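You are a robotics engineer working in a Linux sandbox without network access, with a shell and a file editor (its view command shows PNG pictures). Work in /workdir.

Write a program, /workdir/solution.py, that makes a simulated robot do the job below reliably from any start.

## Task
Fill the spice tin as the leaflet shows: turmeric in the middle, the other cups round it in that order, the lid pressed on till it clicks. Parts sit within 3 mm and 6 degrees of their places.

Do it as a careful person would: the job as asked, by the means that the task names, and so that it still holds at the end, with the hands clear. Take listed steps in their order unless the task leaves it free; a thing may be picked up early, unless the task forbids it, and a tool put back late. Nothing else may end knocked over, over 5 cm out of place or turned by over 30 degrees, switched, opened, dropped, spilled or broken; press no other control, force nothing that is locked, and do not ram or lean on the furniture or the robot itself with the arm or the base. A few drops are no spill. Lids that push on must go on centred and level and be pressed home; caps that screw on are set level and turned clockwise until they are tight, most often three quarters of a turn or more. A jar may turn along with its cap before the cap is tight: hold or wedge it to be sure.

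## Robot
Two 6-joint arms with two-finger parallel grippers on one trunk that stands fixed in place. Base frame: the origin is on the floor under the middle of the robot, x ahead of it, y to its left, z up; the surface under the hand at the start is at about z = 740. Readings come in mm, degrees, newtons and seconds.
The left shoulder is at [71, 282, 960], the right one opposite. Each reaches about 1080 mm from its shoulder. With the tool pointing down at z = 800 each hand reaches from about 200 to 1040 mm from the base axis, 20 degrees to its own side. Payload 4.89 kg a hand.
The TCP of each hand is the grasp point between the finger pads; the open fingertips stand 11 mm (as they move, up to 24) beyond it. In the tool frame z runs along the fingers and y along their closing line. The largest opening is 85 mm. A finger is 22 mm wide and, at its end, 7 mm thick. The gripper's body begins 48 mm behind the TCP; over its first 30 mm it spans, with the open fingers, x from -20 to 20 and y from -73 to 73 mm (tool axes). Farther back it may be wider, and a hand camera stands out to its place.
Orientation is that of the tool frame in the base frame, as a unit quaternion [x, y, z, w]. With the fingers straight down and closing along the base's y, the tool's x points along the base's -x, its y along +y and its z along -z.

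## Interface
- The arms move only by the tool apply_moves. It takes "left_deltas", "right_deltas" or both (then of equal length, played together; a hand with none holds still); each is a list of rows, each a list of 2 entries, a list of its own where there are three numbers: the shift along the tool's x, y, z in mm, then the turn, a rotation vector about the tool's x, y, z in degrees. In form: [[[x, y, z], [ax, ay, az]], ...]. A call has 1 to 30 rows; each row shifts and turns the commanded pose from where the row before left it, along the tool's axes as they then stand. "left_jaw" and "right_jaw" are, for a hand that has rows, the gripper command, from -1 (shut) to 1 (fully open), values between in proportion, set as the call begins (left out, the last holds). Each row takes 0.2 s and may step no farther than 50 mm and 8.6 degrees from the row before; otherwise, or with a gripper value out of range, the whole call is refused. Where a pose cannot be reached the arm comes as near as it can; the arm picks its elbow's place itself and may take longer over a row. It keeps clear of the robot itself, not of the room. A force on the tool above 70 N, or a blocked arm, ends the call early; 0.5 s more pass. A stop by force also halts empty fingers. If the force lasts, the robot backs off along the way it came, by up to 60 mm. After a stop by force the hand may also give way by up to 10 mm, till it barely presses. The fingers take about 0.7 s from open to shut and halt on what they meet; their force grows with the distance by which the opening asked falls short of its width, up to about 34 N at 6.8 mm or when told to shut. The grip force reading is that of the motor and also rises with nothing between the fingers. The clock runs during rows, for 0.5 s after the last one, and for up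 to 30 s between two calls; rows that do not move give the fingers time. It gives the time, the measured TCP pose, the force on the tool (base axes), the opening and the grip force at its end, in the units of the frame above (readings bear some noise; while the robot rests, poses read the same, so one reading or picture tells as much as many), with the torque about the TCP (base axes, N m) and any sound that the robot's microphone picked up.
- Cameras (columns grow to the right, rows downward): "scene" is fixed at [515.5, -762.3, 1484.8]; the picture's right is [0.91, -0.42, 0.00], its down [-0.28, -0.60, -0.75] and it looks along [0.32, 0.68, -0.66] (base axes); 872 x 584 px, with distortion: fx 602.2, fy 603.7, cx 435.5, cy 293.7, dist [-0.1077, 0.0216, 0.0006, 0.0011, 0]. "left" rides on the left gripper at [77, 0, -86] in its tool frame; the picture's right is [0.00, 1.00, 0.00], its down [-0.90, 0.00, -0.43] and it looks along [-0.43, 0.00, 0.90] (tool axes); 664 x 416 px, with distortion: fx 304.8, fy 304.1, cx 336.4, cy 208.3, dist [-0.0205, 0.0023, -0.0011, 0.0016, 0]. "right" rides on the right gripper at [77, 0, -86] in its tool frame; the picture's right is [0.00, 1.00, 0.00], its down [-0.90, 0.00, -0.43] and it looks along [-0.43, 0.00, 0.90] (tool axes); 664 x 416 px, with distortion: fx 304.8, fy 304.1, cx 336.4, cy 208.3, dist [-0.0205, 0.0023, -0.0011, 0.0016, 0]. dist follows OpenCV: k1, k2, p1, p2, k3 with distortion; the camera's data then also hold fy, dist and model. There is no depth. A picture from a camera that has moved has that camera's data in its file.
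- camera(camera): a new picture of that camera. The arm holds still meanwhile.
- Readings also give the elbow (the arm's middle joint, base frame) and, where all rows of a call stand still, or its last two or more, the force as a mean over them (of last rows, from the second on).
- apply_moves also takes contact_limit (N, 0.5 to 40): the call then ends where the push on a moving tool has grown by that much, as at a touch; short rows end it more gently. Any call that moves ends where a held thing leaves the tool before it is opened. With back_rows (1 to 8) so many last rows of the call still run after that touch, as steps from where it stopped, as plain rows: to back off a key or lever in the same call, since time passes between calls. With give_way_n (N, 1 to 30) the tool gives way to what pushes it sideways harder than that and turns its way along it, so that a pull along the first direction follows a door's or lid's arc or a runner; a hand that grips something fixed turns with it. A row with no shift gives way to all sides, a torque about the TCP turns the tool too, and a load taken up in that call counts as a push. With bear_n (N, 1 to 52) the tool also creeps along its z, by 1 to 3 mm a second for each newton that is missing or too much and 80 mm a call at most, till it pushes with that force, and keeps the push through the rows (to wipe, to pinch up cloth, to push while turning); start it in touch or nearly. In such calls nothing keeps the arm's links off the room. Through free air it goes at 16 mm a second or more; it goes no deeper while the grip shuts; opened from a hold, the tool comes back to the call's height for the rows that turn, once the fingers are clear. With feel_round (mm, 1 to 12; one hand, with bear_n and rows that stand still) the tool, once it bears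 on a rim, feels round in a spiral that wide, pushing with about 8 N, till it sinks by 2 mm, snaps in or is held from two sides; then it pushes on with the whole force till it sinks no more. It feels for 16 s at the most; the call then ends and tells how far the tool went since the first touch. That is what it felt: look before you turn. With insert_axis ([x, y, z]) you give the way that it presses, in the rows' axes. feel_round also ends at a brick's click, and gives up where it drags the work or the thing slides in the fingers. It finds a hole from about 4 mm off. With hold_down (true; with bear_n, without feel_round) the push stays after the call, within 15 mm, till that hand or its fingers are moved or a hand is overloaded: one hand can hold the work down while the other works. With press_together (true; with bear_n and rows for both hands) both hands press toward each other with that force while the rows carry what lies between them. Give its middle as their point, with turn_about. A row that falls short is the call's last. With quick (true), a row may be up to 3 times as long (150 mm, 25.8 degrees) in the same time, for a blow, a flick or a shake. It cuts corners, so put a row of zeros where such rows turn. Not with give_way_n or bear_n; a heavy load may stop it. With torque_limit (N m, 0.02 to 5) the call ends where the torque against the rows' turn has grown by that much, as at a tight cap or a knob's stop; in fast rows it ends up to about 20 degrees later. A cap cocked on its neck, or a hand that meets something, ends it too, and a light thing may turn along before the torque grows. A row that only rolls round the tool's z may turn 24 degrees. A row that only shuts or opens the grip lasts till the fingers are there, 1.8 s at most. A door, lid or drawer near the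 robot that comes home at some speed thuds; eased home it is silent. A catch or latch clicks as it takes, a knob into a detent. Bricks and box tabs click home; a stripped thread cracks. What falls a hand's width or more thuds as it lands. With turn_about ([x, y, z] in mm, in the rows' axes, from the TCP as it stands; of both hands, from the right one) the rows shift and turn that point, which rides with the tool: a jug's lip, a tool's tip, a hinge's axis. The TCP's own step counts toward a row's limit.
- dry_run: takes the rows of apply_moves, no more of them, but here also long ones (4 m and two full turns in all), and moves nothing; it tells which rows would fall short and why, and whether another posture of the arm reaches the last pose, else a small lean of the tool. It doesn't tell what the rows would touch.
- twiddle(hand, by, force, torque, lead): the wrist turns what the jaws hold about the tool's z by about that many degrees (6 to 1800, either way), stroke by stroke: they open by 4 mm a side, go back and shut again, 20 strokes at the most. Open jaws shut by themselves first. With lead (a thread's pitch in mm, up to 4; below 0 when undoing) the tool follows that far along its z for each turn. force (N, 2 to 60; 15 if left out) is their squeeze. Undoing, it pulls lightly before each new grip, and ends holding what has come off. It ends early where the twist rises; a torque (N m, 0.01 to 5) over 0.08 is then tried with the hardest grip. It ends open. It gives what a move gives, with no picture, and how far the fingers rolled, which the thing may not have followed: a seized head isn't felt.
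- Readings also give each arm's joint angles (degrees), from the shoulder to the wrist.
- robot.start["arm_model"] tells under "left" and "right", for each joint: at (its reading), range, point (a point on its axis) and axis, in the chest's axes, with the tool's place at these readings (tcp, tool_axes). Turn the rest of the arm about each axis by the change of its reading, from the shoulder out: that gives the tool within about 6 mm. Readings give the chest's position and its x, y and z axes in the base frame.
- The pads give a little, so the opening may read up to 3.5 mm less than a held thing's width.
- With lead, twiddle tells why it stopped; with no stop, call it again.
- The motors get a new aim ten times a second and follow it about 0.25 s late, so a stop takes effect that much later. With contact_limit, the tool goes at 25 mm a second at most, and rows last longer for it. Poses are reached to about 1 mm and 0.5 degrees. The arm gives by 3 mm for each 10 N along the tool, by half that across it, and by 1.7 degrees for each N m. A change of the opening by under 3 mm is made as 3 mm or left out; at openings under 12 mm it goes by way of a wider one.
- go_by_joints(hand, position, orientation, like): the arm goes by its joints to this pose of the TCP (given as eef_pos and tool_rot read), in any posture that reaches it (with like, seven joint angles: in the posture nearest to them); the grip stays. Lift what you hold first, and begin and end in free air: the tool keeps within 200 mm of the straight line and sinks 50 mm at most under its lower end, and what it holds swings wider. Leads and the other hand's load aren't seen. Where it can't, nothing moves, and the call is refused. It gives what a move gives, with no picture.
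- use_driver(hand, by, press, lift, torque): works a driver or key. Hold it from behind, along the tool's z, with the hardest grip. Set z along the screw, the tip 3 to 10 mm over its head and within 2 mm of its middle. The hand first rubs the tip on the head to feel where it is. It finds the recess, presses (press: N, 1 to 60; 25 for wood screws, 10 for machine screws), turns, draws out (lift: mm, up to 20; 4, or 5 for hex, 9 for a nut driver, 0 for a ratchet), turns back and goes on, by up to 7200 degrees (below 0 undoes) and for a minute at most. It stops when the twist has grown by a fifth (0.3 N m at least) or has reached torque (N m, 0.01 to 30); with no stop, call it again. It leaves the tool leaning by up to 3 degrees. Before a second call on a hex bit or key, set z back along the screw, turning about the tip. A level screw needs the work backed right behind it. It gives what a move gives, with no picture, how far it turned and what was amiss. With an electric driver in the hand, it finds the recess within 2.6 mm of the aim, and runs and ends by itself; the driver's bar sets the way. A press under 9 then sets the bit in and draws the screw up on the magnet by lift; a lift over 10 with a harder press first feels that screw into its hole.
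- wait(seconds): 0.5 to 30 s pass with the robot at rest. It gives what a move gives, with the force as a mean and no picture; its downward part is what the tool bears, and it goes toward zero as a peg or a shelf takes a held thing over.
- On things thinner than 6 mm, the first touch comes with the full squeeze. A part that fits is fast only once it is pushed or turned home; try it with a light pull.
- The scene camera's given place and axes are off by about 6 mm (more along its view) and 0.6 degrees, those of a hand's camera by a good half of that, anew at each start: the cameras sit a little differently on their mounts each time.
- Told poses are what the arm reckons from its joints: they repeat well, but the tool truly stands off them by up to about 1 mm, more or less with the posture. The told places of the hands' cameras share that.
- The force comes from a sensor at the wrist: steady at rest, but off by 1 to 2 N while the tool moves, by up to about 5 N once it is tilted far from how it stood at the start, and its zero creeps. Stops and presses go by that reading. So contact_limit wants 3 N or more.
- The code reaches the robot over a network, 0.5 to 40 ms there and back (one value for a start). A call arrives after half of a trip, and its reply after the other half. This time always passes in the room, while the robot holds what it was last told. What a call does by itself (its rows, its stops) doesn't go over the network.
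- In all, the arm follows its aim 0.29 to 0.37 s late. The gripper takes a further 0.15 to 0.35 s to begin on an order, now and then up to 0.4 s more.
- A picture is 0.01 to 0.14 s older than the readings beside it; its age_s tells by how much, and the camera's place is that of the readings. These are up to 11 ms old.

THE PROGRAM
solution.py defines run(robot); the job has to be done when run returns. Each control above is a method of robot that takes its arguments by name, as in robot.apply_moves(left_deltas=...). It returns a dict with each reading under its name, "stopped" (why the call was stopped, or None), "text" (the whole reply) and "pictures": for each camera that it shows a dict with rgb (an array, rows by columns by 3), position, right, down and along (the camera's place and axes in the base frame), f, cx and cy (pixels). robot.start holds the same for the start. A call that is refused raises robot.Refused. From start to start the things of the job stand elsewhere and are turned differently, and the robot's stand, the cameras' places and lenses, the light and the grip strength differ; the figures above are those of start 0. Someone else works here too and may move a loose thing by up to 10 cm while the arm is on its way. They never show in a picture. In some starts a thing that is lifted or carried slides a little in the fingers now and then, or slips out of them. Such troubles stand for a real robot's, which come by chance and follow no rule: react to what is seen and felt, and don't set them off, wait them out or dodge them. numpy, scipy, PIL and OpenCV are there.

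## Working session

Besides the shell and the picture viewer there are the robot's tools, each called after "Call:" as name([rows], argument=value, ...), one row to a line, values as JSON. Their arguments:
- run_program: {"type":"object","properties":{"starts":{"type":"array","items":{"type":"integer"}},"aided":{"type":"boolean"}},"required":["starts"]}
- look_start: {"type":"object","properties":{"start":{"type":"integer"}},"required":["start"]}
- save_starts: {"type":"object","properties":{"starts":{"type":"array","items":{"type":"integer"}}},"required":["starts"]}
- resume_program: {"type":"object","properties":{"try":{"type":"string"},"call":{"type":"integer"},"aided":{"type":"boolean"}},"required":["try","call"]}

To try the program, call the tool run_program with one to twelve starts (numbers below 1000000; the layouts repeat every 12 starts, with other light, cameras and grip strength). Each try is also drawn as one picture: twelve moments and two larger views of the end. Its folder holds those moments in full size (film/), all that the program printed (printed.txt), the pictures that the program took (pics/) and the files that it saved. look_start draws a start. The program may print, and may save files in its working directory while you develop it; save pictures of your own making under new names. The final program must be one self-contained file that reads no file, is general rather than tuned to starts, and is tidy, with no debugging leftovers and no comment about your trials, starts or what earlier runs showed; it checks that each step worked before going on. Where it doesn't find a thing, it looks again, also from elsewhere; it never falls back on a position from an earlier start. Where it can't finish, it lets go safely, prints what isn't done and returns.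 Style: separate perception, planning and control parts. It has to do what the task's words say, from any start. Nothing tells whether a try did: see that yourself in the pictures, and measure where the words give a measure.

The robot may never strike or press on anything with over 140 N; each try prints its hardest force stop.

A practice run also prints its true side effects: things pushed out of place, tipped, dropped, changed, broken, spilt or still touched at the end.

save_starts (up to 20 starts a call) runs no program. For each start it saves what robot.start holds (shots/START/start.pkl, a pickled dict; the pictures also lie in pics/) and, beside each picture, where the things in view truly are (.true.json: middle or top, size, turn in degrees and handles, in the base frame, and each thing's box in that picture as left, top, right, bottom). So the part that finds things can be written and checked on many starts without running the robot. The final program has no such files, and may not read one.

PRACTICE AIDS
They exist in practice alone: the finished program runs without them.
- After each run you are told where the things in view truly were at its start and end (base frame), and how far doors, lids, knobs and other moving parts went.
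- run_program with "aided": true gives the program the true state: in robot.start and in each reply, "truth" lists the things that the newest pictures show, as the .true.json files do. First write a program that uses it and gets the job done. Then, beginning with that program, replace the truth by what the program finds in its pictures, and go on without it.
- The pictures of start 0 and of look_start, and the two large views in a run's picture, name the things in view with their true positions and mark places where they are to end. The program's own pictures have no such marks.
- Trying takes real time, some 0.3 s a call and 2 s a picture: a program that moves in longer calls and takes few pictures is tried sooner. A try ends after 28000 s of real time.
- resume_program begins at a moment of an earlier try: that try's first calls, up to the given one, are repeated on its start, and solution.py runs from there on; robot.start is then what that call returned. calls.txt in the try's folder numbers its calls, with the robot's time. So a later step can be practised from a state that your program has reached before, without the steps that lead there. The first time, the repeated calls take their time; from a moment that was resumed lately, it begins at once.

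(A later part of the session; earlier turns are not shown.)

```bash
cd /workdir && wc -l src/*.py && cat src/a_head.py && cat src/b2_strays.py
```

```text
  117 src/a_head.py
   97 src/b2_strays.py
  469 src/b_perception.py
  350 src/c_planning.py
  485 src/d_control.py
   54 src/z_dev.py
 1572 total
"""Fill the spice tin as its leaflet shows and press the lid on till it clicks.

Lengths are in mm, angles in degrees and places in the base frame, unless a name says otherwise.
"""
import itertools
from dataclasses import dataclass, field, replace

import cv2
import numpy as np
from scipy.optimize import linear_sum_assignment
from scipy.spatial.transform import Rotation

# ======================================================================================
# The job and its parts
# ======================================================================================

# The leaflet's order: the middle seat first, then clockwise from the far side of the tin.
SPICES = ("turmeric", "chilli", "salt", "mustard", "lentil", "fennel", "cumin")

TABLE_Z = 740.0
CUP_RADIUS, CUP_MOUTH, CUP_HEIGHT, SPICE_HEIGHT = 24.0, 23.0, 38.0, 26.4
TIN_RADIUS, TIN_MOUTH, TIN_HEIGHT = 98.0, 97.0, 49.0
TIN_FLOOR, TRAY_HEIGHT, WELL_RADIUS, WELL_PITCH = 5.0, 18.5, 24.5, 60.0
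LID_RADIUS, LID_HEIGHT, LID_RING_HEIGHT, PANE_RADIUS, KNOB_RADIUS = 101.5, 34.0, 13.0, 78.0, 14.0
LID_SEAT = 40.0  # height of the lid's lower edge when it lies on the tin

UP = np.array([0.0, 0.0, 1.0])


class Trouble(Exception):
    """A step didn't work; the message says what was seen or felt."""


def unit(degrees):
    """The level unit vector(s) with this bearing."""
    angle = np.radians(degrees)
    return np.stack([np.cos(angle), np.sin(angle)], axis=-1)


def bearing(vector):
    return np.degrees(np.arctan2(vector[..., 1], vector[..., 0]))


def wrap(degrees, period=360.0):
    return (degrees + period / 2) % period - period / 2


def distance(a, b):
    return float(np.linalg.norm(np.subtract(a, b)))


def above(xy, height):
    """The point at this height over the table."""
    return np.array([xy[0], xy[1], TABLE_Z + height])


def rotation(vector):
    return Rotation.from_rotvec(vector, degrees=True).as_matrix()


def turn_between(a, b):
    """The rotation vector, in the axes of a, that takes a to b."""
    return Rotation.from_matrix(a.T @ b).as_rotvec(degrees=True)


@dataclass(frozen=True)
class Part:
    """A round part that is carried."""
    name: str
    height: float
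    radius: float
    width: float  # where the fingers meet it
    opening: float  # of the fingers as they come down round it
    depths: tuple  # how much of its height the pads may cover, the best first


CUP = Part("cup", CUP_HEIGHT, CUP_RADIUS, 2 * CUP_RADIUS, 60.0, (15.0, 12.0, 9.0))
LID = Part("lid", LID_HEIGHT, LID_RADIUS, 2 * KNOB_RADIUS, 48.0, (15.0,))


@dataclass(frozen=True)
class Tin:
    xy: np.ndarray
    yaw: float  # bearing of the first seat of the ring
    rise: float = 0.0  # how far over the table it seems to stand, to a camera whose mount is unknown

    def seat(self, spice):
        index = SPICES.index(spice)
        return self.xy + (WELL_PITCH * unit(self.yaw - 60.0 * (index - 1)) if index else 0.0)


def finger_reach(width):
    """How far the fingertips stand beyond the TCP at this opening."""
    return float(np.interp(width, [0, 20, 30, 48, 60, 85], [23.5, 23.8, 23.0, 20.8, 18.5, 10.5]))


def hand_blocks(width):
    """The hand as blocks in the tool frame, each from a lower to an upper face of four corners."""
    tip, half = finger_reach(width), width / 2

    def face(x0, x1, y0, y1, z):
        return [[x0, y0, z], [x1, y0, z], [x1, y1, z], [x0, y1, z]]

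    finger = np.array([
        [face(-11, 11, half, half + 7.5, tip), face(-11, 11, half, half + 7.5, tip - 38)],
        [face(-7, 7, half + 7, half + 14, tip - 5), face(-13, 13, half, half + 35, tip - 46)],
        [face(-20, 20, half, half + 35, tip - 42), face(-20, 20, 0, 73, -90)],
    ])
    body = np.array([
        [face(-20, 20, -25, 25, -48), face(-38, 38, -42, 42, -100)],
        [face(-40, 40, -40, 40, -100), face(-45, 45, -45, 45, -290)],
        [face(-58, -30, -20, 20, -82), face(-58, -30, -20, 20, -126)],
        [face(66, 100, -16, 16, -82), face(66, 106, -16, 16, -122)],
    ])
    return np.concatenate([finger, finger * [1, -1, 1], body])


def changed_places(before, after):
    """Where two pictures of the scene camera differ, the plainest place first."""
    grid = Grid(WORK_CENTRE, WORK_HALF, 2.0)
    change = np.abs(np.log(after.smooth + 20.0) - np.log(before.smooth + 20.0)).mean(axis=-1)
    change = after.sample(change, after.project(grid.points(25.0)))
    return grid.peaks(cv2.GaussianBlur(change, (0, 0), 6.0), 0.07, 50.0, 3)


def normalised(vectors):
    return vectors / np.linalg.norm(vectors, axis=-1, keepdims=True)


def stray_outlines(part, middles, ups, eye):
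    """For parts in these poses, the curves of their outlines and which of their points show from the eye."""
    ray = eye - middles
    side = normalised(np.cross(ups, ray))
    axes = np.stack([np.cross(side, ups), side, ups], axis=1)
    away, _, over = np.einsum("nij,nj->in", axes, ray)[..., None]
    ring = unit(np.linspace(0.0, 360.0, 17))
    edges = LID_EDGES if part is LID else CUP_EDGES
    curves = [np.column_stack([radius * ring, np.full(len(ring), rise - part.height / 2)]) for rise, radius in edges]
    seen = [True] * len(curves)
    if part is CUP:
        facing = away * ring[:, 0] > CUP_MOUTH
        hidden = (CUP_HEIGHT - SPICE_HEIGHT) * away / np.maximum(over, 1.0)
        seen = [facing | (over > 20.0), ring[:, 0] < -hidden / (2 * CUP_MOUTH) - 0.1, facing | (over < -20.0)]
        front = CUP_RADIUS * np.minimum(CUP_RADIUS / away, 1.0)
        for sign in (-1.0, 1.0):
            flank = front, sign * np.sqrt(CUP_RADIUS ** 2 - front ** 2), np.linspace(-17.0, 17.0, len(ring))
            curves.append(np.stack(np.broadcast_arrays(*flank), axis=-1))
            seen.append(away > 1.5 * CUP_RADIUS)
    points = np.stack([middles[:, None] + curve @ axes for curve in curves], axis=1)
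    return points, np.stack([np.broadcast_to(flags, (len(ups), len(ring))) for flags in seen], axis=1)


class OutlineScore:
    """Tells how much of a part's outline runs along edges in several views, for many poses at once."""

    def __init__(self, views, part, blur):
        self.views, self.part, self.slants = views, part, []
        for view in views:
            slants = np.dstack(edge_slants(cv2.GaussianBlur(view.rgb, (0, 0), blur), view.clear > 0))
            self.slants.append(slants - BANDPASS * cv2.GaussianBlur(slants, (0, 0), 4.0 * blur))

    def __call__(self, poses):
        return np.concatenate([self.batch(poses[first:first + 2000]) for first in range(0, len(poses), 2000)])

    def batch(self, poses):
        total = length = 0.0
        for view, slants in zip(self.views, self.slants):
            points, seen = stray_outlines(self.part, poses[:, :3], poses[:, 3:], view.position)
            pixels = view.project(points)
            (dx, dy), (straight, skew) = (np.moveaxis(values, -1, 0) for values in
                                          (np.gradient(pixels, axis=2), view.sample(slants, pixels)))
            step, scale = np.hypot(dx, dy) + 1e-6, np.linalg.norm(poses[:, :3] - view.position, axis=1) / view.picture["f"]
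            total += scale * (seen * (straight * (dy * dy - dx * dx) - 2 * skew * dx * dy) / step).sum(axis=(1, 2))
        return total / len(self.views)


BANDPASS = 0.0
CUP_EDGES = ((CUP_HEIGHT, 23.4), (SPICE_HEIGHT, CUP_MOUTH), (0.5, 23.3))


def mouth_evidence(views, spice, middle, up):
    """How much more the end of a cup that this axis points to looks like its mouth than like its steel foot."""
    side = normalised(np.cross(up, views[0].axes[2]))
    axes, end, evidence = np.stack([side, np.cross(up, side), up], axis=1), middle + up * CUP_HEIGHT / 2, 0.0
    for view in views:
        facing, tint = normalised(view.position - end) @ up, view.tint(disc(end, 0.75 * CUP_MOUTH, axes=axes))
        if facing > 0.25 and tint is not None:
            filled = np.linalg.norm(tint[:2]) > 0.28 or tint[2] < -0.9
            evidence += facing if filled else -facing
    return evidence


def find_stray(views, part, name, xy, count=60000):
    """A part that lies near this place in any pose: its middle, its axis and the score."""
    random = np.random.default_rng(0)
    middles = above(xy, 40.0) + random.uniform(-1.0, 1.0, (count, 3)) * (25.0, 25.0, 23.0)
    ups = normalised(random.normal(size=(count, 3)) + (0.0 if part is CUP else 6.0) * UP)
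    poses, coarse, fine = np.hstack([middles, ups]), OutlineScore(views, part, 2.0), OutlineScore(views, part, 0.8)
    scores = coarse(poses)
    for score, kept, step in ((coarse, 1000, 2.0), (coarse, 300, 1.5), (coarse, 100, 1.0), (fine, 100, 0.8), (fine, 30, 0.5), (fine, 10, 0.3)):
        poses = poses[np.argsort(-scores)[:kept]]
        changes = random.normal(size=(kept, 30, 6)) * step * np.repeat([1.0, 1.0 / (part.radius)], 3)
        changes[:, 0] = 0.0
        trials = poses[:, None] + changes
        if part is CUP:
            trials[:, 1] = poses * [1, 1, 1, -1, -1, -1]
        trials[..., 3:] = normalised(trials[..., 3:])
        scores = score(trials.reshape(-1, 6)).reshape(kept, -1)
        poses, scores = trials[np.arange(kept), scores.argmax(axis=1)], scores.max(axis=1)
    middle, up = poses[scores.argmax()].reshape(2, 3)
    find_stray.score = scores.max()
    if part is CUP and name != "salt" and mouth_evidence(views, name, middle, up) < mouth_evidence(views, name, middle, -up):
        up = -up
    return (middle, up) if scores.max() > 3.5 * part.radius else None
```

```bash
cd /workdir && cat src/d_control.py && cat src/z_dev.py && cat build.sh
```

```text
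# ======================================================================================
# Control
# ======================================================================================

STILL = [[0.0, 0.0, 0.0], [0.0, 0.0, 0.0]]
TOUCH, SEATING_PUSH, HARDEST_PRESS = 5.0, 8.0, 45.0  # N
OVERTRAVEL = 8.0  # the arm gives by about this much before a push is felt
# Where a part that doesn't go in is tried: how far from its place as seen, and in which direction.
SEARCH = [(0.0, 0)] * 2 + [(1.4, turn) for turn in (0, 180, 90, 270)]
TRIES = 20


class Hand:
    """One arm with its gripper and its camera."""

    def __init__(self, robot, name):
        self.robot, self.name, self.arm = robot, name, Arm(robot.start, name)
        self.heard_click = False
        self.read(robot.start)
        position, axes = self.aim = self.tool
        self.pose = Pose.nearest(position, axes)
        picture = robot.start["pictures"][name]
        self.eye = (picture["position"] - position) @ axes, camera_axes(picture) @ axes
        self.mount = self.table_colour = None
        self.part = self.first_hold = self.hold = None

    def read(self, reading):
        self.reading = reading
        self.tool = (np.array(reading[self.name + "_eef_pos"], float),
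                     Rotation.from_quat(reading[self.name + "_tool_rot"]).as_matrix())
        self.heard_click |= any(word in str(reading.get("heard", "")) for word in ("snap", "click"))

    @property
    def width(self):
        return self.reading[self.name + "_grip_width"]

    @property
    def upward_force(self):
        return self.reading[self.name + "_wrist_force"][2]

    def follow(self, poses, rest=0, **options):
        """Steps through the poses; returns whether something stopped the hand on the way."""
        for first in range(0, len(poses), 26):
            rows, start = [], self.aim
            for self.pose in poses[first:first + 26]:
                position, axes = self.aim
                self.aim = self.pose.position, self.pose.axes
                rows.append([((self.aim[0] - position) @ axes).tolist(), turn_between(axes, self.aim[1]).tolist()])
            try:
                self.read(self.robot.apply_moves(**{self.name + "_deltas": rows + [STILL] * rest}, **options))
            except self.robot.Refused as refusal:
                self.aim, self.pose = start, Pose.nearest(*start)
                raise Trouble(f"a move of the {self.name} hand was refused: {refusal}") from refusal
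            if self.reading["stopped"]:
                self.take_up_stop(start)
                break
        self.check_hold()
        return bool(self.reading["stopped"])

    def take_up_stop(self, start):
        """The commanded pose now lies as far along the rows as the tool got."""
        way = self.aim[0] - start[0]
        on_line = start[0] + way * ((self.tool[0] - start[0]) @ way) / max(way @ way, 1e-6)
        straight = np.linalg.norm(turn_between(start[1], self.aim[1])) < 0.5 and distance(on_line, self.tool[0]) < 2.0
        self.aim = (on_line, self.aim[1]) if straight else self.tool
        self.pose = Pose.nearest(*self.aim)

    def check_hold(self):
        if self.part and abs(self.width - self.part.width) > 4.5:
            name, self.part, self.hold = self.part.name, None, None
            raise Trouble(f"the {name} has left the fingers")

    def line(self, goal, step):
        start = self.pose
        change = goal.position - start.position, wrap(goal.heading - start.heading), goal.tilt - start.tilt
        rows = int(max(np.linalg.norm(change[0]) / step, np.hypot(*change[1:]) / 4.0)) + 1
        return [Pose(start.position + share * change[0], start.heading + share * change[1],
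                     start.tilt + share * change[2]) for share in np.arange(1, rows + 1) / rows]

    def in_free_air(self, poses, **options):
        if self.follow(poses, rest=1, **options):
            raise Trouble(f"the {self.name} hand was stopped: {self.reading['stopped']}")

    def shift(self, goal, step=16.0):
        self.in_free_air(self.line(goal, step))

    def lower(self, goal, force=TOUCH, step=5.0):
        """Goes straight to the goal; returns whether the hand met something before it."""
        return self.follow(self.line(goal, step), contact_limit=force)

    def rise(self, height=104.0):
        """Lifts the TCP straight up till it is at least this high over the table."""
        missing = TABLE_Z + height - self.pose.position[2]
        if missing > 1.0:
            self.shift(self.arm.within_reach(self.pose.raised(missing), 2.0))

    def travel(self, goal, opening=None):
        self.rise()
        jaw = {} if opening is None else {self.name + "_jaw": opening / 42.5 - 1.0}
        self.in_free_air(self.arm.path(self.pose, goal), **jaw)
        self.aim = self.tool
        if distance(self.tool[0], self.pose.position) > 10.0:
            self.pose = Pose.nearest(*self.tool)
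            raise Trouble(f"the {self.name} hand fell short of its goal")

    def park(self):
        if distance(self.pose.position, self.arm.park().position) > 5.0:
            self.travel(self.arm.park())

    def set_opening(self, opening):
        self.part = self.hold = None
        self.follow([self.pose], rest=3, **{self.name + "_jaw": opening / 42.5 - 1.0})

    def look(self):
        """A view from the hand. Its camera's place also gives the tool's, without the readings' noise."""
        picture = self.robot.camera(camera=self.name)["pictures"][self.name]
        axes = camera_axes(picture).T @ self.eye[1]
        self.tool = picture["position"] - axes @ self.eye[0], axes
        view = View(picture, self.mount, self.table_colour)
        view.mask_fingers(self.tool, self.width)
        return view

    def look_past(self, measure):
        """A view past the held part; with measure, how far it has slid in the fingers is found too."""
        view = self.look()
        if measure:
            fit = fit_held_cup if self.part is CUP else fit_held_lid
            self.hold = fit(view, self.tool, self.first_hold) or self.hold
        (view.mask_cup if self.part is CUP else view.mask_lid)(*self.hold.in_room(self.tool))
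        return view

    def carrying(self, foot, heading):
        """The pose that has the held part upright with its foot at this place."""
        up = self.hold.axes[:, 2]
        tilt = float(np.degrees(np.arctan2(-up[0], -up[2])))
        return Pose(foot - tool_axes(heading, tilt) @ self.hold.foot, heading, tilt)

    def aligned(self, foot):
        """The same at the present heading, allowing for how far the part stands off its commanded place."""
        error = self.foot - self.hold.in_room(self.aim)[0]
        return self.carrying(foot - error, self.pose.heading)

    @property
    def foot(self):
        return self.hold.in_room(self.tool)[0]


class Job:
    def __init__(self, robot):
        self.robot, self.world = robot, World()
        self.hands = {name: Hand(robot, name) for name in ("left", "right")}
        self.planner = Planner({name: hand.arm for name, hand in self.hands.items()}, self.world)
        self.scene, self.scene_mount = None, np.zeros(6)
        self.taken = {}  # for each part that was taken: the scene before that, and where it was
        self.prepared = self.closed = False

    # ---- looking -----------------------------------------------------------------------

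    def hand(self, name):
        """This hand, with the other one out of its way."""
        for other in self.hands.values():
            if other.name != name:
                other.park()
        return self.hands[name]

    def nearest_hand(self, xy):
        return self.hand(min(self.hands, key=lambda name: distance(self.hands[name].arm.base[:2], xy)))

    def scene_view(self):
        for hand in self.hands.values():
            hand.park()
        self.scene = View(self.robot.camera(camera="scene")["pictures"]["scene"], self.scene_mount)
        return self.scene

    def views_of_table(self, closely):
        """The scene camera's view, then for as long as more are asked for, the hands' views from above."""
        if not closely:
            yield self.scene_view()
        for name, y in (("left", 300.0), ("left", 60.0), ("right", -60.0), ("right", -300.0)):
            for x in (680.0, 930.0):
                hand = self.hand(name)
                hand.travel(self.planner.viewpoint(name, np.array([x, y]), height=260.0), 85.0)
                yield hand.look()

    def survey(self, closely=False):
        """Finds the tin, the lid and the cups that still stand on the table."""
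        world, grid = self.world, Grid(WORK_CENTRE, WORK_HALF, 2.0)
        loose = [spice for spice in SPICES if spice not in world.seated]
        tin, lid, cups = None, None, {}
        for view in self.views_of_table(closely):
            tin = tin or find_tin(view, grid, world.seated, world.tin.yaw if world.tin else 0.0)
            lid = find_lid(view, grid) if lid is None else lid
            if tin:
                cups = {**find_cups(view, grid, loose, [tin.xy] if lid is None else [tin.xy, lid]), **cups}
            if tin and lid is not None and len(cups) == len(loose):
                break
        if tin is None and "lid" in self.taken:
            tin = world.tin  # a fallen lid may cover it
        if tin is None:
            raise Trouble("the tin isn't in sight")
        if world.tin is None or distance(tin.xy, world.tin.xy) > 4.0 or abs(wrap(tin.yaw - world.tin.yaw)) > 3.0:
            world.tin = tin
        world.lid, world.cups = lid, cups

    def sight_tin(self, view):
        """Updates the tin's place from a hand's view; returns how far it lies from where it was."""
        world, before = self.world, self.world.tin
        tin = (fit_tin(view, before, world.seated)
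               or find_tin(view, Grid(before.xy, 230.0, 1.5), world.seated, before.yaw))
        if tin is None:
            raise Trouble("the hand's camera doesn't see the tin")
        world.tin = tin
        return max(distance(tin.seat(spice), before.seat(spice)) for spice in SPICES)

    def calibrate(self, name):
        """Finds how the hand's camera sits on its mount, from views of the tin from three sides."""
        hand, world = self.hand(name), self.world
        views, tins = [], []
        hand.mount = None
        for turn, height in ((0.0, 200.0), (70.0, 110.0), (-70.0, 110.0)):
            hand.travel(self.planner.viewpoint(name, world.tin.xy, turn, height), 85.0)
            views.append(hand.look())
            if len(views) == 1:
                hand.table_colour = views[0].table_colour
            self.sight_tin(views[-1])
            tins.append(world.tin)
        found = fit_mount(views, tins, world.seated)
        if found is None:
            raise Trouble(f"the {name} camera's views of the tin don't agree")
        hand.mount, world.tin = found

    def align_scene(self):
        """Shifts the scene camera so that it sees the tin where the hands do."""
        view = self.scene_view()
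        tin = find_tin(view, Grid(self.world.tin.xy, 150.0, 2.0), self.world.seated, self.world.tin.yaw)
        if tin and distance(tin.xy, self.world.tin.xy) < 35.0:
            self.scene_mount[:3] += view.axes @ np.append(self.world.tin.xy - tin.xy, 0.0)

    def sight_part(self, view, name, near):
        """Updates the things that a hand sees round a place; returns the named one's place or None."""
        world, grid = self.world, Grid(near, 170.0, 1.5)
        cups = find_cups(view, grid, [spice for spice in SPICES if spice not in world.seated], [world.tin.xy])
        world.cups.update(cups)
        if name != "lid":
            return cups.get(name)
        lid = find_lid(view, Grid(near, 230.0, 1.5))
        world.lid = world.lid if lid is None else lid
        return lid

    def views_round(self, xy, part, name):
        """Slanting views of a place from all sides, without the edges of the other things."""
        hand = self.nearest_hand(xy)
        for turn in (-130.0, -65.0, 0.0, 65.0, 130.0):
            hand.travel(self.planner.viewpoint(hand.name, xy, turn, 110.0 + part.radius, 15.0), 85.0)
            view = hand.look()
            view.mask_curves(self.world.edges(name))
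            yield view

    def sight_stray(self, part, name):
        """The middle and the axis of a part, however it lies; it is sought where the scene has changed."""
        scene, places = self.scene_view(), []
        if name in self.taken:
            before, source = self.taken[name]
            places = [xy for xy in changed_places(before, scene)
                      if distance(xy, source) > 25.0 and self.world.inside_table(xy) > -160.0] + [source]
        if self.world.place(name) is not None:
            places.insert(-1, self.world.place(name))
        for xy in places:
            found = find_stray(list(self.views_round(xy, part, name)), part, name, xy)
            if found:
                return found
        raise Trouble(f"the {name} isn't in sight")

    # ---- handling ----------------------------------------------------------------------

    def grasp(self, hand, part, name, pose):
        """Comes down round a part and closes on it."""
        hand.shift(hand.arm.within_reach(pose.raised(CARRY - 20.0), 2.0))
        if hand.lower(pose) and hand.tool[0][2] > pose.position[2] + 4.0:
            raise Trouble(f"the fingers met something over the {name}")
        hand.set_opening(0.0)
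        if abs(hand.width - part.width) > 3.5:
            raise Trouble(f"the fingers didn't close on the {name}")

    def lift(self, hand, part, name, xy):
        hand.part, self.taken[name] = part, (self.scene, xy)
        hand.shift(hand.arm.within_reach(hand.pose.raised(CARRY), 2.0))

    def pick(self, hand, part, name, xy, transfer):
        grip, heading = transfer.grip, transfer.pick_heading
        hand.travel(grip.pose(part, above(xy, CARRY), heading), part.opening)
        seen = self.sight_part(hand.look(), name, xy)
        if seen is None or distance(seen, xy) > 20.0:
            raise Trouble(f"the {name} isn't where it was")
        pose = grip.pose(part, above(seen, 0.0), heading)
        if self.planner.gap(pose, part.opening, name) < 1.0:
            raise Trouble(f"something stands too close to the {name}")
        self.grasp(hand, part, name, pose)
        hand.first_hold = hand.hold = self.sight_hold(hand, part, name, seen)
        self.lift(hand, part, name, seen)

    def sight_hold(self, hand, part, name, xy):
        """How the part sits in the fingers while it still stands on the table."""
        view = hand.look()
        position, axes = hand.tool
        if part is CUP:
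            view.clear[:] = 1
        fit = (fit_cup if part is CUP else fit_lid)(view, xy)
        if fit.support < 0.5:
            raise Trouble(f"what the fingers hold doesn't look like the {name}")
        return Hold((above(fit.values, 0.0) - position) @ axes, axes.T, *fit.values[2:])

    def set_down(self, hand, xy, heading):
        """Stands the held part on the table and lets go."""
        part = hand.part
        hand.travel(hand.carrying(above(xy, CARRY), heading))
        hand.look_past(measure=True)
        hand.lower(hand.carrying(above(xy, -OVERTRAVEL), heading))
        if hand.foot[2] > TABLE_Z + 4.0:
            raise Trouble(f"the {part.name} didn't come to stand on the table")
        hand.set_opening(part.opening)
        hand.rise()

    def target(self, name):
        tin = self.world.tin
        return above(tin.xy, LID_SEAT) if name == "lid" else above(tin.seat(name), TIN_FLOOR)

    def over_tin(self, hand, name, grip, heading):
        """Carries the part over its place, following the tin if that has moved; returns the heading."""
        for _ in range(3):
            hand.travel(hand.carrying(above(self.target(name), CARRY), heading))
            if self.sight_tin(hand.look_past(measure=True)) < 6.0:
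                return heading
            cost, heading = self.planner.best_heading(hand.part, name, grip, self.target(name), True)
            if np.isinf(cost):
                break
        raise Trouble(f"the tin has moved away from the {name}")

    def let_in(self, hand, name, transfer, entry, play):
        """Lowers the held part into its place, whose mouth is at the height entry."""
        heading, hover = transfer.place_heading, entry + 4.0
        for reach, turn in SEARCH:
            heading = self.over_tin(hand, name, transfer.grip, heading)
            hand.shift(hand.aligned(above(self.target(name), CARRY - 4.0)))
            if hand.lower(hand.pose.raised(hover - CARRY + 4.0)):
                raise Trouble(f"the {name} met something over its place")
            if self.sight_tin(hand.look_past(measure=False)) > 6.0:
                continue
            goal = self.target(name)
            hand.shift(hand.aligned(above(goal[:2] + reach * unit(heading + turn), hover)))
            hand.lower(hand.pose.raised(goal[2] - OVERTRAVEL - hand.foot[2]), SEATING_PUSH, 2.0)
            if hand.foot[2] < goal[2] + play:
                return
            hand.shift(hand.pose.raised(TABLE_Z + hover - hand.foot[2]), 5.0)
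        raise Trouble(f"the {name} doesn't go into its place")

    def seat_cup(self, hand, spice, transfer):
        self.let_in(hand, spice, transfer, TRAY_HEIGHT, 7.5)
        hand.set_opening(CUP_RELEASE)
        hand.shift(hand.pose.raised(22.0), 6.0)
        hand.rise()
        self.confirm_seated(hand.look(), spice)

    def confirm_seated(self, view, spice):
        self.world.cups.pop(spice, None)
        self.world.seated.append(spice)
        self.sight_tin(view)
        if not seen_seated(view, self.world.tin, [spice]):
            self.world.seated.remove(spice)
            raise Trouble(f"the {spice} doesn't show in its seat")

    def close_lid(self, hand, transfer):
        hand.heard_click = False
        self.let_in(hand, "lid", transfer, TIN_HEIGHT, 3.5)
        self.press(hand)
        hand.set_opening(LID.opening)
        hand.rise(150.0)

    def press(self, hand):
        """Presses straight down in small steps till the lid clicks, and one step more."""
        resting = hand.upward_force
        for _ in range(25):
            self.closed = hand.heard_click
            hand.follow([hand.pose.raised(-1.5)], rest=1)
            if self.closed or hand.upward_force - resting > HARDEST_PRESS:
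                break
        self.closed = hand.heard_click
        hand.follow(hand.line(hand.pose.raised(hand.tool[0][2] - hand.pose.position[2] - 1.0), 4.0))
        if not self.closed:
            raise Trouble("the lid doesn't click")

    def bring(self, part, name):
        """One carry of a cup or the lid: to its place, or first to where it can be taken better."""
        xy = self.world.place(name)
        transfer = self.planner.transfer(part, name, above(xy, 0.0), self.target(name))
        hand = self.hand(transfer.grip.hand)
        self.pick(hand, part, name, xy, transfer)
        try:
            if transfer.rest is not None:
                self.set_down(hand, transfer.rest, transfer.place_heading)
            elif part is CUP:
                self.seat_cup(hand, name, transfer)
            else:
                self.close_lid(hand, transfer)
        except Trouble:
            if hand.part and not self.closed:
                self.set_down(hand, xy, transfer.pick_heading)
            raise

    def recover(self, part, name):
        """One carry of a part that has fallen or is hard to take: to a free place on the table."""
        middle, up = self.sight_stray(part, name)
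        if part is CUP and distance(middle - up * CUP_HEIGHT / 2, self.target(name)) < 5.0 and up[2] > 0.98:
            hand = self.nearest_hand(middle[:2])
            hand.travel(self.planner.viewpoint(hand.name, middle[:2]))
            self.confirm_seated(hand.look(), name)
            return
        rescue = self.planner.rescue(part, name, middle, up)
        hand = self.hand(rescue.hand)
        hand.travel(rescue.pick.raised(CARRY), rescue.opening)
        pinched = replace(part, width=rescue.width)
        self.grasp(hand, pinched, name, rescue.pick)
        self.lift(hand, pinched, name, middle[:2])
        hand.travel(rescue.rest.raised(CARRY))
        hand.lower(rescue.rest.raised(-2.0 * OVERTRAVEL))
        hand.set_opening(part.opening)

    def let_go(self):
        """Stands what a hand still holds on what is under it, and takes the hands clear."""
        for hand in self.hands.values():
            if hand.part and not self.closed:
                hand.lower(hand.pose.raised(TABLE_Z + 15.0 - hand.pose.position[2]))
            if hand.part or hand.width < CUP_RELEASE - 2.0:
                hand.set_opening(CUP_RELEASE)
            hand.rise(130.0)

    # ---- the job -----------------------------------------------------------------------

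    def prepare(self):
        for name, hand in self.hands.items():
            if hand.mount is None:
                self.calibrate(name)
        self.align_scene()
        self.survey()
        self.world.table, self.prepared = self.world.footprint(), True

    def done(self, name):
        return self.closed if name == "lid" else name in self.world.seated

    def attempt(self, name):
        """Brings one part to its place. After each trouble it looks afresh, and more closely if it can't be lifted."""
        part, misses = LID if name == "lid" else CUP, 0
        for _ in range(TRIES):
            taken = self.taken.get(name)
            try:
                self.let_go()
                self.survey(closely=self.prepared and misses % 4 == 2)
                if not self.prepared:
                    self.prepare()
                if self.world.place(name) is None or (misses % 2 == 1 and (taken or misses > 1)):
                    self.recover(part, name)
                else:
                    self.bring(part, name)
            except Trouble as trouble:
                print(f"{name}: {trouble}")
            if self.done(name):
                return
            misses = misses + 1 if self.taken.get(name) is taken else 0
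        raise Trouble(f"gave up on the {name}")

    def finish(self):
        self.let_go()
        for hand in self.hands.values():
            hand.park()


def run(robot):
    job = Job(robot)
    for steps in (lambda: [job.attempt(name) for name in SPICES + ("lid",)], job.finish):
        try:
            steps()
        except (Trouble, robot.Refused) as trouble:
            print(trouble)
    missing = [name for name in SPICES + ("lid",) if not job.done(name)]
    print("Not done: " + ", ".join(missing) if missing else "The tin is filled and its lid has clicked.")


# ---- development logging ----
import pickle, time, sys, copy, traceback
np.set_printoptions(precision=2, suppress=True, linewidth=200)
import builtins
_F=open('dev.txt','w')
def _p(*a): builtins.print(*a,file=_F,flush=True)
def print(*a): _p(*a); builtins.print(*a)
_LOG=[]; _ST={'n':0,'job':None,'truth':{}}
class _R:
    def __init__(s,r): s._r=r; s.start=r.start; s.Refused=r.Refused
    def __getattr__(s,k):
        f=getattr(s._r,k)
        def g(**kw):
            out=f(**kw); _ST['n']+=1
            for t in out.get('truth',[]) or []: _ST['truth'][t['name']]=t
            if k=='camera':
                j=_ST['job']; c=kw['camera']; p={a:b for a,b in out['pictures'][c].items() if a!='rgb'}
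                h=j.hands.get(c)
                _LOG.append(dict(n=_ST['n'],cam=c,pic=p,who=[f.name for f in traceback.extract_stack()[-5:-1]],world=_plain(j.world),truth=out.get('truth'),
                    tool=h and h.tool,width=h and h.width,mount=copy.copy(h.mount if h else j.scene_mount),table=h and h.table_colour,hold=h and h.hold and (h.hold.foot,h.hold.axes,h.hold.mouth),part=h and h.part and h.part.name))
            elif k=='apply_moves':
                h='left' if 'left_deltas' in kw else 'right'
                extra=[l for l in out['text'].split('\n') if not l.startswith(('left_','right_','time_s','chest','left joints','right joints'))]
                extra=[e[:22]+e[29:75] if 'changed by as much' in e else e for e in extra]
                if extra: _p(f"   #{_ST['n']} {h} {out[h+'_eef_pos']} F{out[h+'_wrist_force']} w{out[h+'_grip_width']} {extra}")
            return out
        return g
def _plain(w): return dict(tin=w.tin and (w.tin.xy,w.tin.yaw),lid=w.lid,cups=dict(w.cups),seated=list(w.seated))
def _T(n):
    t=_ST['truth'].get(n); return t and (t['centre'],t['tilt'],t['yaw'])
_fo=fit_outline
def fit_outline(*a,**k):
    r=_fo(*a,**k); who=sys._getframe(1).f_code.co_name; up=sys._getframe(2).f_code.co_name
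    if up not in('find_cups','<dictcomp>') and a[0][0].rgb.shape[1]<700: _p(f"   #{_ST['n']} {who} {r.values} d{(r.values-np.array(a[2]))[:3]} sup {r.support:.2f}/{r.count}", _T('spice tin') or '' if who in('fit_tin','fit_mount') else '')
    return r
_tr=Planner.transfer
def _transfer(s,part,name,a,b):
    t=_tr(s,part,name,a,b); _p(f"#{_ST['n']} PLAN {name} {a[:2]} {t}"); return t
Planner.transfer=_transfer
_lo=Hand.lower
def _lower(s,goal,force=TOUCH,step=5.0):
    r=_lo(s,goal,force,step)
    if s.hold and force>TOUCH: _p(f"   #{_ST['n']} lowered foot {s.foot} met {r} seats {_ST['job'].world.tin}")
    return r
Hand.lower=_lower
_init=Job.__init__
def _i(s,r): _init(s,r); _ST['job']=s
Job.__init__=_i
_run=run
def run(robot):
    try: _run(_R(robot))
    finally: pickle.dump(_LOG,open('log.pkl','wb'))
#!/bin/bash
cd /workdir; (cat src/a_head.py src/b_perception.py; echo; cat src/b2_strays.py; echo; echo; cat src/c_planning.py src/d_control.py) > ${2:-solution.py}
[ "$1" = dev ] && cat src/z_dev.py >> ${2:-solution.py}
python3 -m py_compile ${2:-solution.py}
```

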